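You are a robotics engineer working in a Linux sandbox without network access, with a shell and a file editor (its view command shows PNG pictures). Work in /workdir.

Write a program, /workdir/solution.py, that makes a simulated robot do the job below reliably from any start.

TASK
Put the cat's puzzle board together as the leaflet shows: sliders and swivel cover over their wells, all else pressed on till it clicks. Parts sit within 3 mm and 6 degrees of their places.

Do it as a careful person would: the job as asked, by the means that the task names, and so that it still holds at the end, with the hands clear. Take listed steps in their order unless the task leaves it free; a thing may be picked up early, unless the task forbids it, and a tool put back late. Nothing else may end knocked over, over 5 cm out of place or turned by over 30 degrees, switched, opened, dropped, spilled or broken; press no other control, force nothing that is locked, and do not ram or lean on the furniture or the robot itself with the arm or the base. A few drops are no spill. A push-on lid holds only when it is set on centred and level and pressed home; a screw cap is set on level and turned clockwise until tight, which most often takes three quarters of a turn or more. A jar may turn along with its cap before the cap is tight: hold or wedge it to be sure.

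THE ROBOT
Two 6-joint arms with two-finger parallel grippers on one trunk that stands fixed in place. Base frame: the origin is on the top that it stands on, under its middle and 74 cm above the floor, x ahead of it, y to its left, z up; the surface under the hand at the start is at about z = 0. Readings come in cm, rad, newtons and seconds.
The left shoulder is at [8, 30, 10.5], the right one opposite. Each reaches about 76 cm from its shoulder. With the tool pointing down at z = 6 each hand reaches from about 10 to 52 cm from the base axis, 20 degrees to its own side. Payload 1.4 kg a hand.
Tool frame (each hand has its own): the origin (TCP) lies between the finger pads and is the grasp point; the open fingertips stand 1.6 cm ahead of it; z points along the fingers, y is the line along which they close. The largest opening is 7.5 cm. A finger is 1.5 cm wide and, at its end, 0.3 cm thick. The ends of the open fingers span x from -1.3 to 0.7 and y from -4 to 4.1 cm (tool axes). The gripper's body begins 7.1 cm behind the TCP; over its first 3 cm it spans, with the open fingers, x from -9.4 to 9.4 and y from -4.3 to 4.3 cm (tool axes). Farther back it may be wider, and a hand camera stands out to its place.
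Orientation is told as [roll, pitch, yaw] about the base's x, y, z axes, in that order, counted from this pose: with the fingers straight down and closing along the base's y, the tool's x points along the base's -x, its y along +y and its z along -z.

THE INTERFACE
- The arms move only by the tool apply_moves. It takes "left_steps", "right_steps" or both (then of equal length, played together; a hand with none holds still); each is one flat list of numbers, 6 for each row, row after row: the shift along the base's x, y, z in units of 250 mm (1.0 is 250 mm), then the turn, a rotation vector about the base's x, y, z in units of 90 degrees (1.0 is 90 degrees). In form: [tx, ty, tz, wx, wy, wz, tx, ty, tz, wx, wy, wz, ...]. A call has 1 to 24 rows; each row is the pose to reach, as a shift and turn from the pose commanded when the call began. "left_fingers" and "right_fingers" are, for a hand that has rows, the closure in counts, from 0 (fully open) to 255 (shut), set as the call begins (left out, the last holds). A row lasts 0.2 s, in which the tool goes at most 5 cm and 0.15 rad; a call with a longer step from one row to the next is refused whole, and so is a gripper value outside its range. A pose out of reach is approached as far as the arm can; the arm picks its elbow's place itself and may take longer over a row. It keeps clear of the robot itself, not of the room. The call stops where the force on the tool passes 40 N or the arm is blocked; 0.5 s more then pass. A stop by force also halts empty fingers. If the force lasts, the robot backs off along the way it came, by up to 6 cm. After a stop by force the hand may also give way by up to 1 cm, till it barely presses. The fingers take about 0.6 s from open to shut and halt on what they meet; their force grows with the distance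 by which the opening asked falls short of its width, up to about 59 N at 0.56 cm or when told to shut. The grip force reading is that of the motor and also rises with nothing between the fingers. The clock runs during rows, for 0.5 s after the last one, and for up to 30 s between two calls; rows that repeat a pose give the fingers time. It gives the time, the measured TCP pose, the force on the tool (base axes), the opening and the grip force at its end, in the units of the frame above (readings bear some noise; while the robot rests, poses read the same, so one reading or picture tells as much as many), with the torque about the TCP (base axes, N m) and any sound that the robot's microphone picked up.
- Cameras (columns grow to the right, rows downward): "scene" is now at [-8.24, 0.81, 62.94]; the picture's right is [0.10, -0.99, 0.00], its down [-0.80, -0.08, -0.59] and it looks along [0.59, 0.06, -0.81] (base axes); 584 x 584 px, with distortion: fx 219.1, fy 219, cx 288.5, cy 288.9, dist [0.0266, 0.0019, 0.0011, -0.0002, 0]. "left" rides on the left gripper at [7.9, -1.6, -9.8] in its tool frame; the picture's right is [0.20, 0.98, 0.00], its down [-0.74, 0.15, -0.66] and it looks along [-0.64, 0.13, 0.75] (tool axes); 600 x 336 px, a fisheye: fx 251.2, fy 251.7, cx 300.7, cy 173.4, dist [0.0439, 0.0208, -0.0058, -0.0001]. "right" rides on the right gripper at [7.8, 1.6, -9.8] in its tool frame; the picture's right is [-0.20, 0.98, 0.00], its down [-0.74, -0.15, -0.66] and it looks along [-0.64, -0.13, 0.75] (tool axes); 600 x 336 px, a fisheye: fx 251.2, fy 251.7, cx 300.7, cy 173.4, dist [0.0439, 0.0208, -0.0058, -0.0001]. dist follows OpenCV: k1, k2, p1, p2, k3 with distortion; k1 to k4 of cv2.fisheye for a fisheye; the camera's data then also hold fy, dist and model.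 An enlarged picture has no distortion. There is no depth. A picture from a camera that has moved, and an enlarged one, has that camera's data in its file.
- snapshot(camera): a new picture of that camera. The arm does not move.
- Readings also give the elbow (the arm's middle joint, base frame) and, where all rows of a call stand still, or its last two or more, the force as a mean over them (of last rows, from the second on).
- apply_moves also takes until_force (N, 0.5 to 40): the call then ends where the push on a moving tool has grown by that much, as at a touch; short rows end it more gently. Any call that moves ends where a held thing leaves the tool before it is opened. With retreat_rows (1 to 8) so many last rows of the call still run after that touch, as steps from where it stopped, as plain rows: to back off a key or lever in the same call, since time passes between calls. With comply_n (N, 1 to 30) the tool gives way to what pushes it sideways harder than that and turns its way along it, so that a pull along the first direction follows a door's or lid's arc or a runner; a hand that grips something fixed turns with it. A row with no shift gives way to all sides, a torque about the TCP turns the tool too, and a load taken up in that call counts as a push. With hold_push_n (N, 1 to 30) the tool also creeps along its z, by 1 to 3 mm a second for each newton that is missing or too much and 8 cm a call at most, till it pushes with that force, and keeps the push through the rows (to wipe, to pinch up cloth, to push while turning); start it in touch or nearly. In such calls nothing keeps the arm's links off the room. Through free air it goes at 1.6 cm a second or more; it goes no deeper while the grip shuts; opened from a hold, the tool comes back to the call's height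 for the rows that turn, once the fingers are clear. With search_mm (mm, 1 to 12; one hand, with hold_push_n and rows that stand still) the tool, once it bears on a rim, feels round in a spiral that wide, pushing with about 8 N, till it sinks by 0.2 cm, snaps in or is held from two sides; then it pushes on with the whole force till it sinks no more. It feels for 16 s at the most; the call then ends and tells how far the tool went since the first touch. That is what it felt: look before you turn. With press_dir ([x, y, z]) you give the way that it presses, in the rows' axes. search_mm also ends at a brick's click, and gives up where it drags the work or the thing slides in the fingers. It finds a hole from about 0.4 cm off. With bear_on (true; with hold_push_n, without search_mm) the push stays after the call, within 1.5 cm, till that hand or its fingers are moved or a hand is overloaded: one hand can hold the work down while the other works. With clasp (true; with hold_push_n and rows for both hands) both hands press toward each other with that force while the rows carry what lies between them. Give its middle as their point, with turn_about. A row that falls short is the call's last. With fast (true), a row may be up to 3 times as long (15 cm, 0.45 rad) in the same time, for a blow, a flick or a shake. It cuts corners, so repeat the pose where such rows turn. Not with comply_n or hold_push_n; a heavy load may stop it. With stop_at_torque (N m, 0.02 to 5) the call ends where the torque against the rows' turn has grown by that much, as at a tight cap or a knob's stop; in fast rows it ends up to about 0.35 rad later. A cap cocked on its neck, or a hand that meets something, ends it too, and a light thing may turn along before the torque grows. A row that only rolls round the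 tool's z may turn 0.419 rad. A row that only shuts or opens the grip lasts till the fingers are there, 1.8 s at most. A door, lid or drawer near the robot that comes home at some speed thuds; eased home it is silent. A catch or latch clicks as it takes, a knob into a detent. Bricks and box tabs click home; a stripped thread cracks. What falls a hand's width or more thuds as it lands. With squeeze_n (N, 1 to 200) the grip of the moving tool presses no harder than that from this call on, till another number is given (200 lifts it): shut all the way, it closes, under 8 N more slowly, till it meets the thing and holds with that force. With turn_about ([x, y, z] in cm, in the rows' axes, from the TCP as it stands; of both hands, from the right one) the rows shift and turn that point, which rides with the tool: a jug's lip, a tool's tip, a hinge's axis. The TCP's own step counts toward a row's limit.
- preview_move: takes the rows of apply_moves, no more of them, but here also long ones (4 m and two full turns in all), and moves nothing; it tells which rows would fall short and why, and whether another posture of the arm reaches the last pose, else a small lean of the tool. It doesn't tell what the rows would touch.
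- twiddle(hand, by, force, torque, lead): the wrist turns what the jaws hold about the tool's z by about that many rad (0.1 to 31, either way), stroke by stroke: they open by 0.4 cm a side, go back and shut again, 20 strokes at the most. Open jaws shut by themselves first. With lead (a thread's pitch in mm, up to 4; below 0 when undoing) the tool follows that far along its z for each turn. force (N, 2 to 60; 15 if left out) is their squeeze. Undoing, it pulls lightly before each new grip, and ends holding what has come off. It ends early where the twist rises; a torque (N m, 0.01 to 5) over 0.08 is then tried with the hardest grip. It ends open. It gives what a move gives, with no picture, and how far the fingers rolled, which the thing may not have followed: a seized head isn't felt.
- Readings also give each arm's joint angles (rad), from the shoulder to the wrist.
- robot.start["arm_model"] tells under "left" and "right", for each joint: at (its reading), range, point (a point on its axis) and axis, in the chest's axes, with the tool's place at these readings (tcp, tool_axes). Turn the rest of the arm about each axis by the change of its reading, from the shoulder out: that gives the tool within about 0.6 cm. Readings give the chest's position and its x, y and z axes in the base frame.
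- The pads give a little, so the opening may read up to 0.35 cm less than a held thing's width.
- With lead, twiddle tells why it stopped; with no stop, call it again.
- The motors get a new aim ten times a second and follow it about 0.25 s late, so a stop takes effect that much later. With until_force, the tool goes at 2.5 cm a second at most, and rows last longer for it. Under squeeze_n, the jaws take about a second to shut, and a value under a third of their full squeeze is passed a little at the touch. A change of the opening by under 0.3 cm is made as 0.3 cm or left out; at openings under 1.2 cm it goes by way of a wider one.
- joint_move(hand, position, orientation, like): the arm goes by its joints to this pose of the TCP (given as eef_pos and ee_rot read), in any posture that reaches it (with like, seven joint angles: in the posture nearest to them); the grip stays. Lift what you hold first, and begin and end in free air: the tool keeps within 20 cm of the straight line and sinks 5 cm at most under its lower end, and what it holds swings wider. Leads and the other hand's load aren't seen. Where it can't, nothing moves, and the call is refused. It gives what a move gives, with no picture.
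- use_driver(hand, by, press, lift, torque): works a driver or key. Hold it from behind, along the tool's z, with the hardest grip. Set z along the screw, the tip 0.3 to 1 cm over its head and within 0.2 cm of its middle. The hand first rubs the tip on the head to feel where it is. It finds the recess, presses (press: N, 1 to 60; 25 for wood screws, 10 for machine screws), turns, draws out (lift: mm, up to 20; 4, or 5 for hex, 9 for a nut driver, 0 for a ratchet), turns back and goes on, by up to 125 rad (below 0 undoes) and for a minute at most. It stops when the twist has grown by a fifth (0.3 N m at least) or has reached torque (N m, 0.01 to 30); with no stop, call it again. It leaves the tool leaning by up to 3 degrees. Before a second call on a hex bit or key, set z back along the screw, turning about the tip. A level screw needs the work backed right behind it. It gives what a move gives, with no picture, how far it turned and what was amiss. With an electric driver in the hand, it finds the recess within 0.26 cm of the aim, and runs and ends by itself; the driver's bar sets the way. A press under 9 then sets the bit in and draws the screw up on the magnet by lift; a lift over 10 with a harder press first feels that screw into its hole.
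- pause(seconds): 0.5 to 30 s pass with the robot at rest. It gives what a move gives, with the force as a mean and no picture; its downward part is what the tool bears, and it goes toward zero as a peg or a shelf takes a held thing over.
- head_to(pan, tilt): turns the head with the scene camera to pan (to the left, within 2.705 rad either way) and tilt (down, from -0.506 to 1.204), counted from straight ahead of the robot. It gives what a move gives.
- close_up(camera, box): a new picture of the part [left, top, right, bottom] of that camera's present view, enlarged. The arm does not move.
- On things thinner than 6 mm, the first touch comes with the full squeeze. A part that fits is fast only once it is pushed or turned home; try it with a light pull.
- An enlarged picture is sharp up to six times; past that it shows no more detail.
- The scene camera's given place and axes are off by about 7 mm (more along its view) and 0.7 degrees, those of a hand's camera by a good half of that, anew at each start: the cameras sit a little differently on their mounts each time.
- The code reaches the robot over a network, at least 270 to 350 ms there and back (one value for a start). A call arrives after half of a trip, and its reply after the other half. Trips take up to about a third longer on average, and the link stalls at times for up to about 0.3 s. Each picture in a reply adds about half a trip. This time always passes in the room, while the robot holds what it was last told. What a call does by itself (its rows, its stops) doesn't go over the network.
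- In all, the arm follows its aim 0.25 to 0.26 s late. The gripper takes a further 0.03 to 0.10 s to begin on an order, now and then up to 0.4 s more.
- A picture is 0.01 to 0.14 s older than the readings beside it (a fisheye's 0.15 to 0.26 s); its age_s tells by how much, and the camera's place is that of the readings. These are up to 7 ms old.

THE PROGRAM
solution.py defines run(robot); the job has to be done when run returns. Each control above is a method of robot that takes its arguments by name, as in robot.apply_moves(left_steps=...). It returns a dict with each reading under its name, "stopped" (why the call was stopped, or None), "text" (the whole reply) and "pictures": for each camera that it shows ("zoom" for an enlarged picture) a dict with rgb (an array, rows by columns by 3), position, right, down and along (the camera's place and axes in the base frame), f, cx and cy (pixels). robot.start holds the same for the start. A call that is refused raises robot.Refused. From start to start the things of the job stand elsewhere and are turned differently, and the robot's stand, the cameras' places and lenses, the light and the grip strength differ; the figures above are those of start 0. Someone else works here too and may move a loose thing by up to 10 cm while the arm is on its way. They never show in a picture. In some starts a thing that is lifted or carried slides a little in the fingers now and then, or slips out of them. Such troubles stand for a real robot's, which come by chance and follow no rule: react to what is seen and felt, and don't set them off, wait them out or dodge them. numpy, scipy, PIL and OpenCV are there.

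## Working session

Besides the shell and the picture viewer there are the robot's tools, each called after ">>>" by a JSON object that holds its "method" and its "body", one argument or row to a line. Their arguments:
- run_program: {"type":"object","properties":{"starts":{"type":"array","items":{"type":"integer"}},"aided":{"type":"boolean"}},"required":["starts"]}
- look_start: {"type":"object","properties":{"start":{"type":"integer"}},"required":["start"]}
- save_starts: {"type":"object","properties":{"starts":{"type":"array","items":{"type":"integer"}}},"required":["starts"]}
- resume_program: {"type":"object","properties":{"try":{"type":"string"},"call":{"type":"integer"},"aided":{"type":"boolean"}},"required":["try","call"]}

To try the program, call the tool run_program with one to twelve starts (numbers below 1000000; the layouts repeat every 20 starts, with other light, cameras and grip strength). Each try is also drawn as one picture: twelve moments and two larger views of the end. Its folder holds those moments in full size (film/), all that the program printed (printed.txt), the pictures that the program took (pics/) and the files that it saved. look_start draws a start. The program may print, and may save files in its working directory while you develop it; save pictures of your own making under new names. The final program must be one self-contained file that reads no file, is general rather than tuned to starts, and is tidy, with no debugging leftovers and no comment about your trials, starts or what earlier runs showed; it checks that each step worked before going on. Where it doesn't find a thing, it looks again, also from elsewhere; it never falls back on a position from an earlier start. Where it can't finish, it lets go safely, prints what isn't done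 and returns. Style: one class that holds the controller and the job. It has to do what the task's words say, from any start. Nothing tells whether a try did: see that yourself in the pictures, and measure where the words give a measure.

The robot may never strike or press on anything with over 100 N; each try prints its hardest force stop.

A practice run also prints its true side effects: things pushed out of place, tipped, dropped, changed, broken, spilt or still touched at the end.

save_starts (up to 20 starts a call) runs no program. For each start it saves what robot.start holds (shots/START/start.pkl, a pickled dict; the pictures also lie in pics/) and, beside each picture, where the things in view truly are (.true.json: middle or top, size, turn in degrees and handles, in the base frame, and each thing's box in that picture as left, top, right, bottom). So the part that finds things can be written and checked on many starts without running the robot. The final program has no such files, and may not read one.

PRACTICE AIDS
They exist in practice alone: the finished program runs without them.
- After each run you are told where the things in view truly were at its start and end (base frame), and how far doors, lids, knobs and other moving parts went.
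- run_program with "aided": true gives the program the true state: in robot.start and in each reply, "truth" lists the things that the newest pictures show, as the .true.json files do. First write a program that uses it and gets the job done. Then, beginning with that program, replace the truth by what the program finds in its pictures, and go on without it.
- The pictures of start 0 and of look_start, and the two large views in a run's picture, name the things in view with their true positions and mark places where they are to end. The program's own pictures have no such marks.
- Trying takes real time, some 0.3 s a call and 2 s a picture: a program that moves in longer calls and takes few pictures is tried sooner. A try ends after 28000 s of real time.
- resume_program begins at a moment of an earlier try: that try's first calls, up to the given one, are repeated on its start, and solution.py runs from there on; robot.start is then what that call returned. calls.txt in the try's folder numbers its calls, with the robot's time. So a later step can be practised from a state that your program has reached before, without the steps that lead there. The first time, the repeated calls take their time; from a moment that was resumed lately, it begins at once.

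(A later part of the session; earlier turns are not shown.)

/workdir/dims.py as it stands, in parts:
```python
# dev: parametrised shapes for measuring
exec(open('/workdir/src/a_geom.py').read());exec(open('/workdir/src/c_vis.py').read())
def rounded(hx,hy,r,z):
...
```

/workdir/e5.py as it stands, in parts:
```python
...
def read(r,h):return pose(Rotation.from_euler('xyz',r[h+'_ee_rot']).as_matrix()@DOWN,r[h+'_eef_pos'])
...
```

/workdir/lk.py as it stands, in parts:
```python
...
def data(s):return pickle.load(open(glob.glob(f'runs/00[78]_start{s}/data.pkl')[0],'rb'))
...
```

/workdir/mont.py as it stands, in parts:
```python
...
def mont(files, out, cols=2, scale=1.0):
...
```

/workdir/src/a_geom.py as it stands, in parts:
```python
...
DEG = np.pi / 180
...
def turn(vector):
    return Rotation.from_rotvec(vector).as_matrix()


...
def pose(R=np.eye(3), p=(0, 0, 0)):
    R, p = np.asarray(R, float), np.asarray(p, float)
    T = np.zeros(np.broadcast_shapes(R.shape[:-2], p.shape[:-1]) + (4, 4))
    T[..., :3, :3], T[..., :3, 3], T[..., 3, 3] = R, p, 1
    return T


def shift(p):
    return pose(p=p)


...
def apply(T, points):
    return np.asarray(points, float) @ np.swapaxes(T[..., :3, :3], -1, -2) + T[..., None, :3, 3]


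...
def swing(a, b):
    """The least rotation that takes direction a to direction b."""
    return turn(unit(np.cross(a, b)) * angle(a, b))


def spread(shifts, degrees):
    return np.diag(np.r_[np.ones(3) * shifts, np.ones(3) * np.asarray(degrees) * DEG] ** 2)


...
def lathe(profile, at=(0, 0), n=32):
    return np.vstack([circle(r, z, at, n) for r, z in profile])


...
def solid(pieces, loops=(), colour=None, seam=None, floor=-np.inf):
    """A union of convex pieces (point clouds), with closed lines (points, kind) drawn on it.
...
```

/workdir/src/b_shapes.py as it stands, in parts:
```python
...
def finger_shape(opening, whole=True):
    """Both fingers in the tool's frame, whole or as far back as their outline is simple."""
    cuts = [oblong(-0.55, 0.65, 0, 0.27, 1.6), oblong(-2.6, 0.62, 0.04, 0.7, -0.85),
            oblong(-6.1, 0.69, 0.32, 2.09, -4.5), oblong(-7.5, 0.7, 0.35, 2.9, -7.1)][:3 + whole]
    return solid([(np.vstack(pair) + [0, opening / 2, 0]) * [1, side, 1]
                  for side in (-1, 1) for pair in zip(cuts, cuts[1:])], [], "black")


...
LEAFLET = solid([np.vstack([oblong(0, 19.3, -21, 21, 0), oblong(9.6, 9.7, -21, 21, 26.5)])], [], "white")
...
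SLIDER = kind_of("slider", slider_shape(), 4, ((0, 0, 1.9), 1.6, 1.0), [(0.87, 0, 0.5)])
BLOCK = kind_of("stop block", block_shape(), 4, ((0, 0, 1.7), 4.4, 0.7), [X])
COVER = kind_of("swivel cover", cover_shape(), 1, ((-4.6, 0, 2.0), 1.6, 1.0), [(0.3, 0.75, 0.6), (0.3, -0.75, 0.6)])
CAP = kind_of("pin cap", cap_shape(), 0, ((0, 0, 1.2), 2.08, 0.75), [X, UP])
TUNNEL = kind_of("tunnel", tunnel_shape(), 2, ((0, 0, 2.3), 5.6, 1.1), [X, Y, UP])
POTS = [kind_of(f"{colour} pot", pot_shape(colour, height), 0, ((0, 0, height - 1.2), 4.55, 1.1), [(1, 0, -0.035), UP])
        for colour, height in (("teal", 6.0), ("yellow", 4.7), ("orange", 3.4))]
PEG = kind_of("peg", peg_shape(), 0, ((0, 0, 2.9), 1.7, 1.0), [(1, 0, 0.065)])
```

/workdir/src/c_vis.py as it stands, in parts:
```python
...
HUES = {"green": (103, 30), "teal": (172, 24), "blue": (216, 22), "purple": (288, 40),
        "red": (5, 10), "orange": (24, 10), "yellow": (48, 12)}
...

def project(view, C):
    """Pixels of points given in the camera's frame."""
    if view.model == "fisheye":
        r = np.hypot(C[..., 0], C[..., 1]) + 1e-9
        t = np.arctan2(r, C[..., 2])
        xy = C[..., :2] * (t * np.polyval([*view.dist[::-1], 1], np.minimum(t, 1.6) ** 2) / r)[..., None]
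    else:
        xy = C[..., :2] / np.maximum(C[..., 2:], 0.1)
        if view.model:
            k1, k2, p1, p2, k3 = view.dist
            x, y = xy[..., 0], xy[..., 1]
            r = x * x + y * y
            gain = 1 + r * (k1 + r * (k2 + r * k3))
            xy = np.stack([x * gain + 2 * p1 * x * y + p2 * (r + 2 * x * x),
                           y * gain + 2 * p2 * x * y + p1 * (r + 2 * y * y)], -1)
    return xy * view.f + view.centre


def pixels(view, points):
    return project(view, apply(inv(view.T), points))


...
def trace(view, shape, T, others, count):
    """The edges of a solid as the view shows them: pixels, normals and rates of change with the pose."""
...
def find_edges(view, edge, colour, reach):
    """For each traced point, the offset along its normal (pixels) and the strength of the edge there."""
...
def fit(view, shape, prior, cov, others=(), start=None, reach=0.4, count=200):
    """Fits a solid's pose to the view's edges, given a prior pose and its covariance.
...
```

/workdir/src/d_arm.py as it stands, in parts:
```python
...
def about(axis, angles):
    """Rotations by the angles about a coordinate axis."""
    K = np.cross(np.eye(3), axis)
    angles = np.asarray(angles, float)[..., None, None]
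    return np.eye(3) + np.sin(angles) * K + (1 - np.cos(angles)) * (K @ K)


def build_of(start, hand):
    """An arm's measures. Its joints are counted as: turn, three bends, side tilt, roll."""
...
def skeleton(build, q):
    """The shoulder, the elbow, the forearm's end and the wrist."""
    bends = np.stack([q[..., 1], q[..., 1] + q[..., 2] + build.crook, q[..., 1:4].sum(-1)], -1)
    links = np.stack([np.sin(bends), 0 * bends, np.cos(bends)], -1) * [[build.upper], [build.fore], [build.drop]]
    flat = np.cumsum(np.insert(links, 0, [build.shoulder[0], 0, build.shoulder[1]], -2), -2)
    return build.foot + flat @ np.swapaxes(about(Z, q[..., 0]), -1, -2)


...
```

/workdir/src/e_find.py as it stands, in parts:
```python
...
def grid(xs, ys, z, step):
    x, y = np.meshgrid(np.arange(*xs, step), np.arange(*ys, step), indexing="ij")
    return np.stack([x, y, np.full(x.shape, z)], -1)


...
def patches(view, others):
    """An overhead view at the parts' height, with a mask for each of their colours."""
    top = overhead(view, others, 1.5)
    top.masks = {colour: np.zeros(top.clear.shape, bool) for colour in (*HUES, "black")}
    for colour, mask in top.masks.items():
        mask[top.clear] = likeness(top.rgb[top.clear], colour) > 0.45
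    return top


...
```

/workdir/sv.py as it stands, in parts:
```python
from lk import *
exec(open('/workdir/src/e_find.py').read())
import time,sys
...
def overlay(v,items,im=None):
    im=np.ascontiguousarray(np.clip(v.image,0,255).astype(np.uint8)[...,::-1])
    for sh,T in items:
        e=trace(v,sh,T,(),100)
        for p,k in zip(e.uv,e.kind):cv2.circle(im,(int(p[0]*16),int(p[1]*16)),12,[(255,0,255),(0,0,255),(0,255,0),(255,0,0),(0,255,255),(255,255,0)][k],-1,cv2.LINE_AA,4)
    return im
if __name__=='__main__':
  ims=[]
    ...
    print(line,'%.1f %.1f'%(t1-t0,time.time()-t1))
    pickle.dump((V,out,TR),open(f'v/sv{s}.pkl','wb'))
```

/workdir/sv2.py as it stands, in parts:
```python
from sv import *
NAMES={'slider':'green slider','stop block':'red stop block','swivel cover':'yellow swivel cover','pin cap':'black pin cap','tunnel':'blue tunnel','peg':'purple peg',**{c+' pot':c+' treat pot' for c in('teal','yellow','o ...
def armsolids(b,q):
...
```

View /workdir/v/a.png

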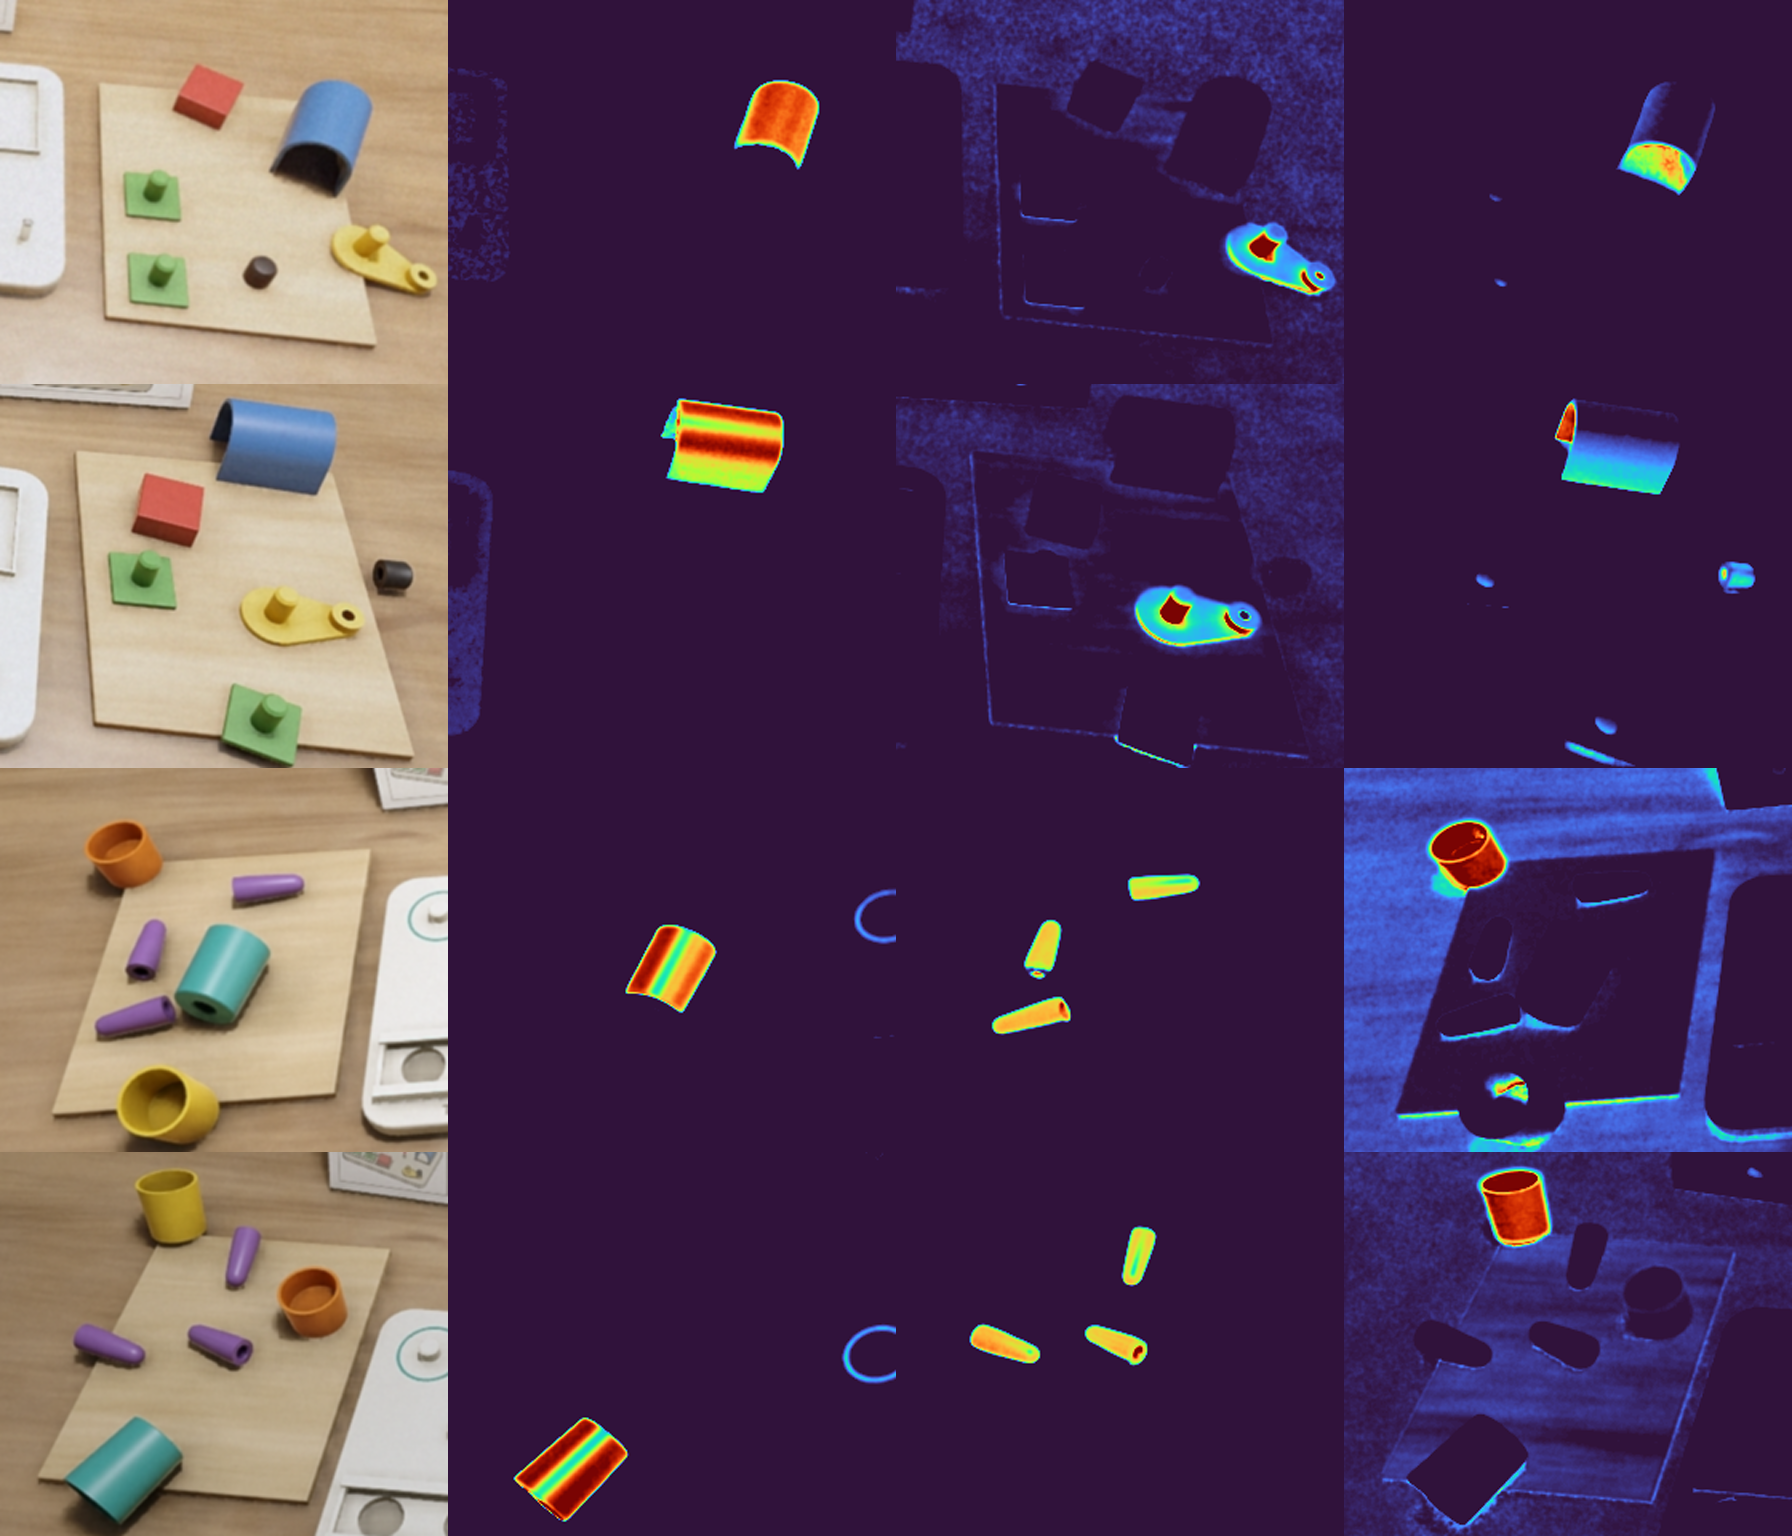

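```bash
cd /workdir && cat > lab.py <<'E'
# labels pixels of the survey views with truth-guided fits -> v/lab_scene.pkl
from sv import *
KINDS={'green slider':SLIDER,'red stop block':BLOCK,'yellow swivel cover':COVER,'black pin cap':CAP,'blue tunnel':TUNNEL,'purple peg':PEG,**{k.shape.colour+' treat pot':k for k in POTS}}
def armsolids(b,q):
    S=skeleton(b,q);out=[(solid([lathe([(4.6,0),(4.6,14)],b.foot[:2],12)]),np.eye(4),.5)]
    for p,r in zip(S,S[1:]):out.append((solid([lathe([(4.5,-3),(4.5,np.linalg.norm(r-p)+3)],n=8)]),pose(swing(Z,r-p),p),.5))
    return out
def draw(v,shape,T,im,val):
    uv=pixels(v,apply(T,shape.points))
    for sp in shape.pieces:cv2.fillConvexPoly(im,cv2.convexHull(np.int32(uv[sp]*8)),val,shift=3)
    return im
def labelled(v,items,hide,region):
    L=np.where(region,0,-1).astype(np.int16);n=np.ones((3,3),np.uint8);e=max(1,int(round(v.f[0]/np.linalg.norm(v.T[:3,3]-items[0][1][:3,3])*.09))) if items else 1
    for sh,T in hide:L[cv2.dilate(draw(v,sh,T,np.zeros(L.shape,np.uint8),1),n,iterations=4)>0]=-1
    H=L<0
    for sh,T,ok in sorted(items,key=lambda i:-np.linalg.norm(apply(i[1],[i[0].middle])[0]-v.T[:3,3])):
        m=draw(v,sh,T,np.zeros(L.shape,np.uint8),1);L[cv2.dilate(m,n,iterations=e+1 if ok else 8)>0]=-1
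        if ok:L[(cv2.erode(m,n,iterations=e)>0)&~H]=1+CL.index(sh.colour)
    return L
CL=['green','teal','blue','purple','red','orange','yellow','black']
if __name__=='__main__':
  S=[];ims=[];GT={}
  for s in range(20):
    V,out,TR=pickle.load(open(f'v/sv{s}.pkl','rb'));st=data(s)[0];TB=out[0][1];L=shift([-.5,0,0])@out[1][1]
    # the yaw left by the truth's rounding, from the boards
    A=np.array([o[1][:2,3]-TB[:2,3] for o in out[2:]]);E=np.array([min((t['centre'][:2]-o[1][:2,3] for t in TR if 'board' in t['name']),key=np.linalg.norm) for o in out[2:]])
    dy=(A[:,0]*E[:,1]-A[:,1]*E[:,0]).sum()/(A**2).sum()
    for v,h,sg in((V[2],'left',1),(V[3],'right',-1)):
        b=build_of(st,h);hide=[(LEAFLET,L,.3)]+armsolids(b,np.array([b.side*1.8,0.05,1.55,1.42,0,0]));items=[]
        for t in TR:
            if t['name'] not in KINDS or (t['centre'][1]-TB[1,3])*sg<0:continue
            k=KINDS[t['name']];c=TB[:3,3]+about(Z,-dy)@(t['centre']-TB[:3,3]);cand=[]
            for az in(range(0,360,15) if t['tilt']>2 else [0]):
                R=turn(np.array([np.cos(az*DEG),np.sin(az*DEG),0])*t['tilt']*DEG)@about(Z,t['yaw']*DEG-dy);T=pose(R,c-R@k.shape.middle)
                e=trace(v,k.shape,T,hide,100)
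                if len(e.P)<8:continue
                _,sc=find_edges(v,e,k.shape.colour,np.full(len(e.P),2.));cand.append((np.maximum(sc,0).mean(),T))
            best=None
            for _,T in sorted(cand,key=lambda c:-c[0])[:4]:
                r=fit(v,k.shape,T,spread([.1,.1,.05],[2,2,4]),hide,reach=.25,count=130)
                if best is None or r.match+r.creases>best.match+best.creases:best=r
            if best:items.append((k.shape,best.T,best.match>.3));GT.setdefault(s,[]).append((k.name,best.T))
        g=grid((10,60),sorted([TB[1,3],TB[1,3]+sg*50]),0,.25).reshape(-1,3);uv=np.int32(pixels(v,g));reg=np.zeros((584,584),np.uint8);uv=uv[(uv>=0).all(1)&(uv<584).all(1)];reg[uv[:,1],uv[:,0]]=1
        reg=cv2.dilate(reg,np.ones((7,7)))>0
        lab=labelled(v,items,[x[:2] for x in hide],reg)
        ring=cv2.dilate(np.uint8(lab>0),np.ones((25,25)))>0
        for c in range(9):
            for m in([lab==c] if c else [(lab==0)&ring,(lab==0)&ring,lab==0]):
                px=v.image[m]
                if len(px):S.append((c,px[np.random.randint(len(px),size=400)]))
        ims.append(overlay(v,[i[:2] for i in items])[100:420,60:520])
  pickle.dump(S,open('v/lab_scene.pkl','wb'));pickle.dump(GT,open('v/GT.pkl','wb'));mont(ims[:16],'v/a.png',4,1.)
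E
cat > train.py <<'E'
import pickle,glob,numpy as np
from scipy.optimize import minimize
from scipy.cluster.vq import kmeans2
rng=np.random.default_rng(0)
CL=['green','teal','blue','purple','red','orange','yellow','black'];K=[14,4,4,4,4,3,4,5,3]
S=sum([pickle.load(open(f,'rb')) for f in glob.glob('v/lab_*.pkl')],[])
Xs=[];ys=[]
for c,p in S:
    for rep in range(2):
        q=p[rng.integers(len(p),size=60)];Xs.append(np.clip(q*np.exp(rng.normal(0,.12)+rng.normal(0,.025,3)),0,255));ys+=[c]*len(q)
X=np.vstack(Xs);y=np.array(ys)
if len(y)>120000:k=rng.choice(len(y),120000,replace=False);X,y=X[k],y[k]
def tint(rgb):
    l=np.log(rgb+8.);return np.stack([9*(l[...,0]-l[...,1]),6*(l[...,2]-l[...,1]),3*l.mean(-1)],-1)
def untint(F):
    a,b,m=F[:,0]/9,F[:,1]/6,F[:,2]/3;g=m-(a+b)/3;return np.exp(np.c_[g+a,g,g+b])-8
F=tint(X);cls=np.repeat(range(9),K);cnt=np.bincount(y);w=(np.r_[5.,np.ones(8)]/cnt)[y];w/=w.sum();print(cnt)
M0=np.vstack([kmeans2(F[y==c][:8000],K[c],minit='++',seed=1)[0] for c in range(9)]);own=cls[None]==y[:,None]
def loss(m):
    M=m.reshape(-1,3);D=2*F@M.T-(M**2).sum(1);D-=D.max(1,keepdims=True);P=np.exp(D);P/=P.sum(1,keepdims=True);p=(P*own).sum(1)
    L=-(w*np.log(p+.01)).sum()+2e-4*((M-M0)**2).sum();G=-(w/(p+.01))[:,None]*P*(own-p[:,None])
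    loss.P=P;return L,(2*(G.T@F-G.sum(0)[:,None]*M)+4e-4*(M-M0)).ravel()
r=minimize(loss,M0.ravel(),jac=True,method='L-BFGS-B',options=dict(maxiter=120));M=r.x.reshape(-1,3)
Pc=np.stack([loss.P[:,cls==c].sum(1) for c in range(9)],1);print(r.fun)
print(np.array([[(Pc[y==c,d]>.5).mean()*100 for d in range(9)] for c in range(9)]).round().astype(int))
R=np.maximum(untint(M),-6).round().astype(int)
txt='PALETTE = {\n'
for c in list(range(1,9))+[0]:
    it=[str(tuple(int(a) for a in p)) for p in sorted(R[cls==c].tolist(),key=sum)];nm=(['other']+CL)[c]
    txt+='    "%s": ['%nm+(',\n'+' '*14).join(', '.join(it[i:i+6]) for i in range(0,len(it),6))+'],\n'
txt+='}\n';print(txt)
s=open('src/c_vis.py').read();a=s.index('PALETTE = {');b=s.index('\n}\n',a)+3;open('src/c_vis.py','w').write(s[:a]+txt+s[b:])
E
OMP_NUM_THREADS=1 python3 lab.py; python3 - <<'E'
s=open('src/c_vis.py').read()
a=s.index('HUES =');b=s.index('def project')
s=s[:a]+'''# Typical white-balanced colours of the parts, from shaded to lit, and of what lies around them.
PALETTE = {
}
COLOURS = [colour for colour in PALETTE if colour != "other"]


def tint(rgb):
    r, g, b = np.moveaxis(np.log(np.asarray(rgb, np.float32) + 8), -1, 0)
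    return np.stack([9 * (r - g), 6 * (b - g), r + g + b], -1)


def colour_table():
    """For each colour, the chance that a pixel shows it, by the square roots of its values."""
    levels = np.arange(64) ** 2 / 15.5
    tints = tint(np.stack(np.meshgrid(levels, levels, levels, indexing="ij"), -1))
    near = np.array([np.logaddexp.reduce([-np.sum((tints - t) ** 2, -1) for t in tint(shades)])
                     for shades in PALETTE.values()])
    return dict(zip(PALETTE, np.exp(near - np.logaddexp.reduce(near))))


CHANCE = colour_table()


def likeness(rgb, colour):
    """How strongly white-balanced pixels show a colour; about 1 on a thing of that colour."""
    r, g, b = np.moveaxis(np.asarray(rgb, np.float32) + 4, -1, 0)
    if colour == "white":
        return 1 - 2.5 * np.abs(np.log(r / b))
    if colour == "wood":
        return 1 + 12 * np.log(g / r ** 0.6 / b ** 0.4) + 1.5 * np.log(g / 180)
    if colour == "dark":
        return 0.8 * np.log(220 / (r + 2 * np.maximum(r - b, 0) + np.abs(g - r)))
    cell = np.int32(np.sqrt(np.clip(rgb, 0, 255) * 15.5) + 0.5)
    return CHANCE[colour][cell[..., 0], cell[..., 1], cell[..., 2]]


'''+s[b:]
open('src/c_vis.py','w').write(s)
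s=open('src/e_find.py').read()
s=s.replace('''    top.masks = {colour: np.zeros(top.clear.shape, bool) for colour in (*HUES, "black")}
    for colour, mask in top.masks.items():
        mask[top.clear] = likeness(top.rgb[top.clear], colour) > 0.45
''','''    top.masks = {colour: np.zeros(top.clear.shape, bool) for colour in COLOURS}
    for colour, mask in top.masks.items():
        mask[top.clear] = likeness(top.rgb[top.clear], colour) > 0.4
''')
open('src/e_find.py','w').write(s)
s=open('src/b_shapes.py').read()
s=s.replace('for pair in zip(cuts, cuts[1:])], [], "black")','for pair in zip(cuts, cuts[1:])], [], "dark")')
open('src/b_shapes.py','w').write(s)
E
time python3 train.py
```

```text
[14400  2400  2160  2400  2400  2400  2400  4800  2040]
0.06532401252380407
[[ 98   0   0   0   0   0   0   0   2]
 [  0 100   0   0   0   0   0   0   0]
 [  0   1  99   0   0   0   0   0   0]
 [  1   0   0  94   0   0   0   0   4]
 [  1   0   0   0  99   0   0   0   0]
 [  1   0   0   0   0  98   0   0   0]
 [  0   0   0   0   0   0 100   0   0]
 [  3   0   0   0   0   0   0  97   0]
 [  9   0   0   0   0   0   0   0  90]]
PALETTE = {
    "green": [(58, 94, 33), (98, 119, 63), (136, 186, 113), (149, 198, 123)],
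    "teal": [(11, 40, 35), (48, 64, 49), (65, 136, 129), (104, 160, 151)],
    "blue": [(35, 37, 48), (82, 89, 118), (72, 107, 158), (112, 168, 245)],
    "purple": [(25, 10, 23), (73, 47, 63), (129, 92, 144), (156, 123, 160)],
    "red": [(135, 55, 39), (192, 87, 74), (171, 104, 78)],
    "orange": [(97, 31, 3), (136, 59, 17), (159, 86, 30), (227, 145, 68)],
    "yellow": [(87, 63, 17), (110, 74, 6), (161, 133, 35), (170, 148, 64), (279, 257, 145)],
    "black": [(39, 28, 16), (50, 43, 35), (77, 72, 72)],
    "other": [(33, 24, 11), (33, 24, 29), (72, 52, 31), (144, 111, 87), (180, 144, 120), (182, 144, 120),
              (196, 157, 132), (215, 175, 154), (226, 184, 160), (230, 183, 160), (248, 210, 189), (255, 210, 189),
              (301, 262, 241), (322, 290, 272)],
}

real	0m1.877s
user	0m3.461s
sys	0m0.140s
```

View /workdir/v/a.png

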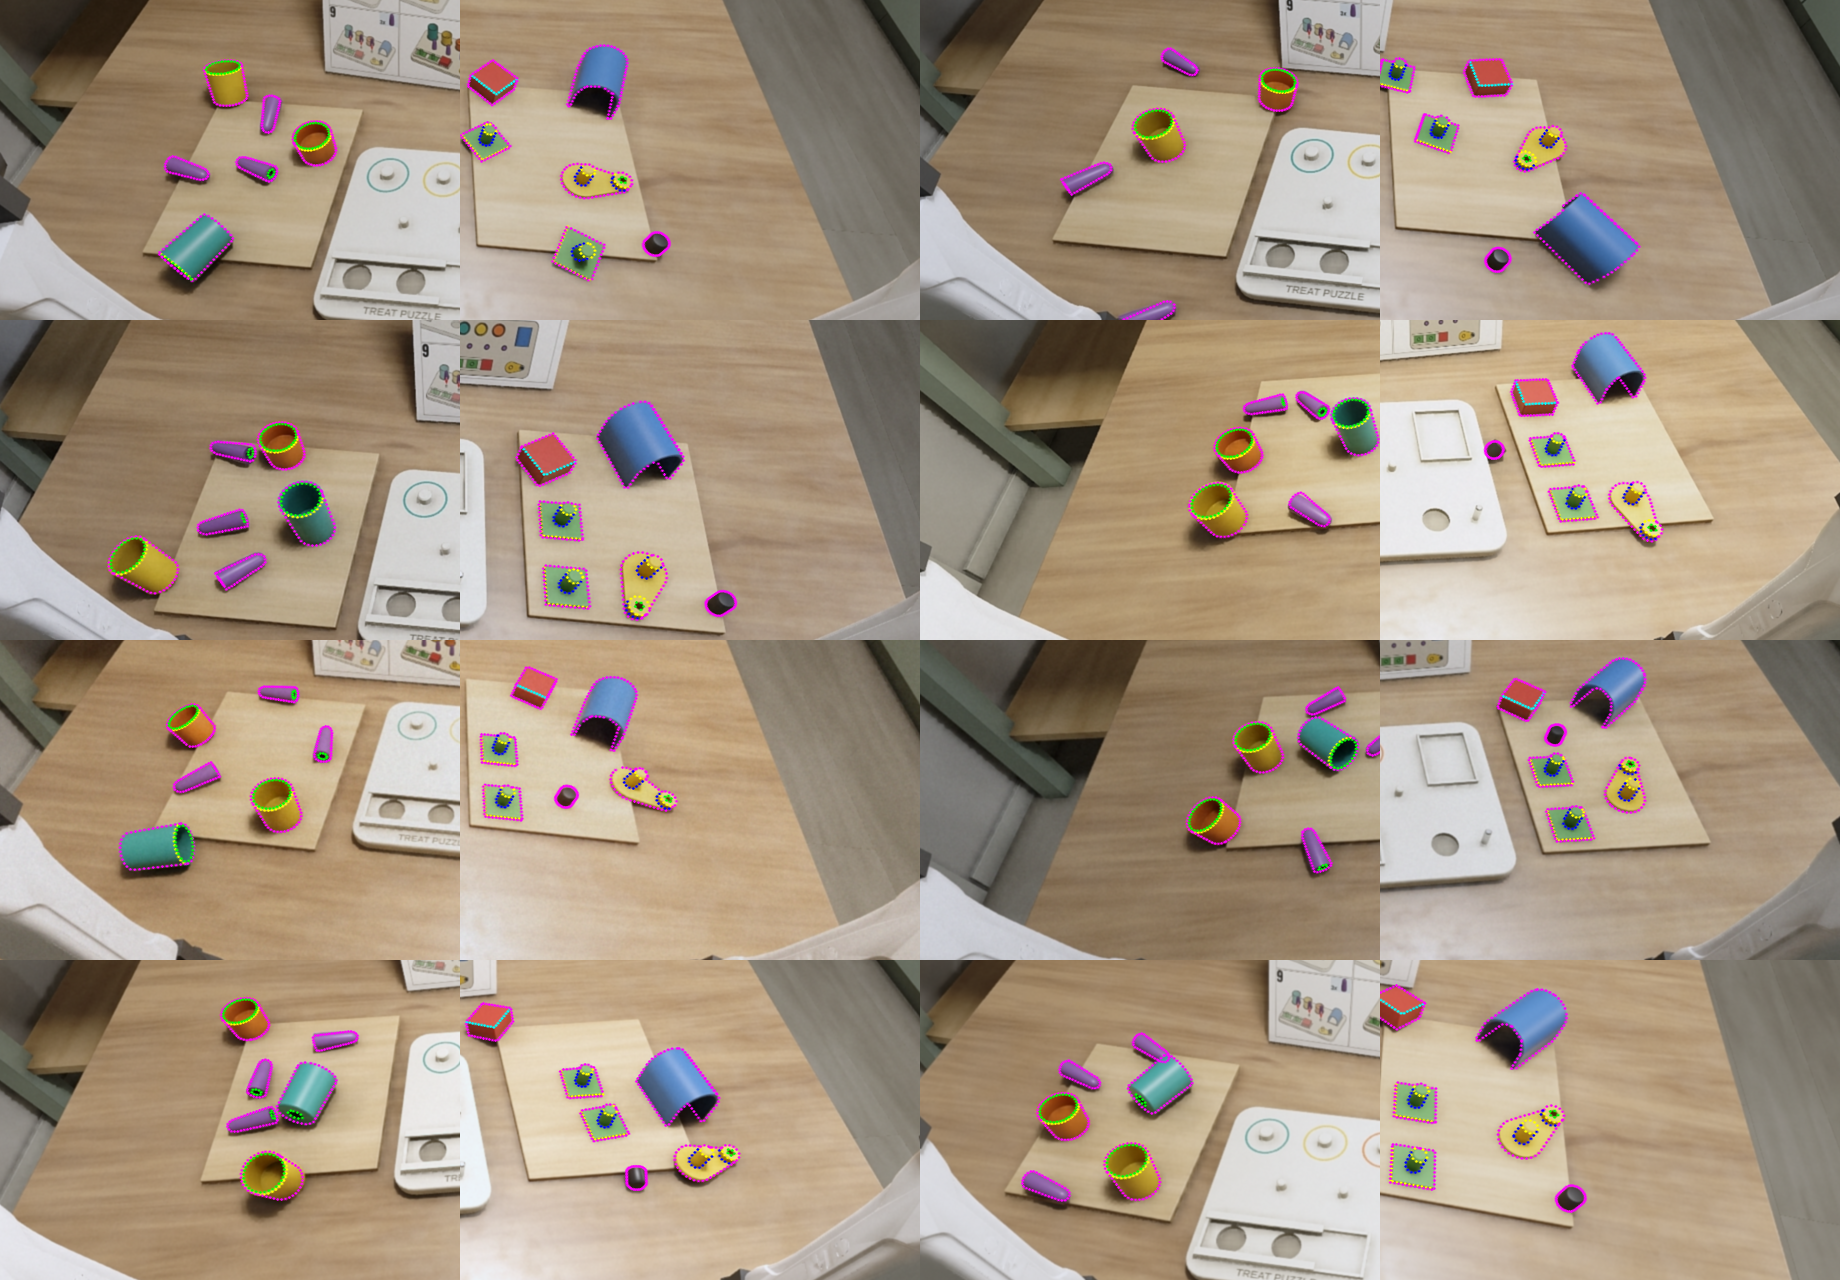

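```bash
cd /workdir; ls; ls src; wc -l src/*
```

```text
PB.pkl
PF.pkl
SH.pkl
V6.pkl
ba0.py
ba1.pkl
ba1.py
ba2.py
ba3.py
ba4.py
cal0.py
dims.py
e1.py
e2.py
e3.py
e4.py
e5.py
exp_head.py
fin.py
kin.py
lab.py
lk.py
mont.py
pics
runs
shots
solution.py
src
start0
survey.py
sv.py
sv2.py
t1.py
t2.py
t3.py
t4.py
train.py
v
vis0.py
a_geom.py
b_shapes.py
c_vis.py
d_arm.py
e_find.py
  204 src/a_geom.py
   99 src/b_shapes.py
  206 src/c_vis.py
   56 src/d_arm.py
  167 src/e_find.py
  732 total
```

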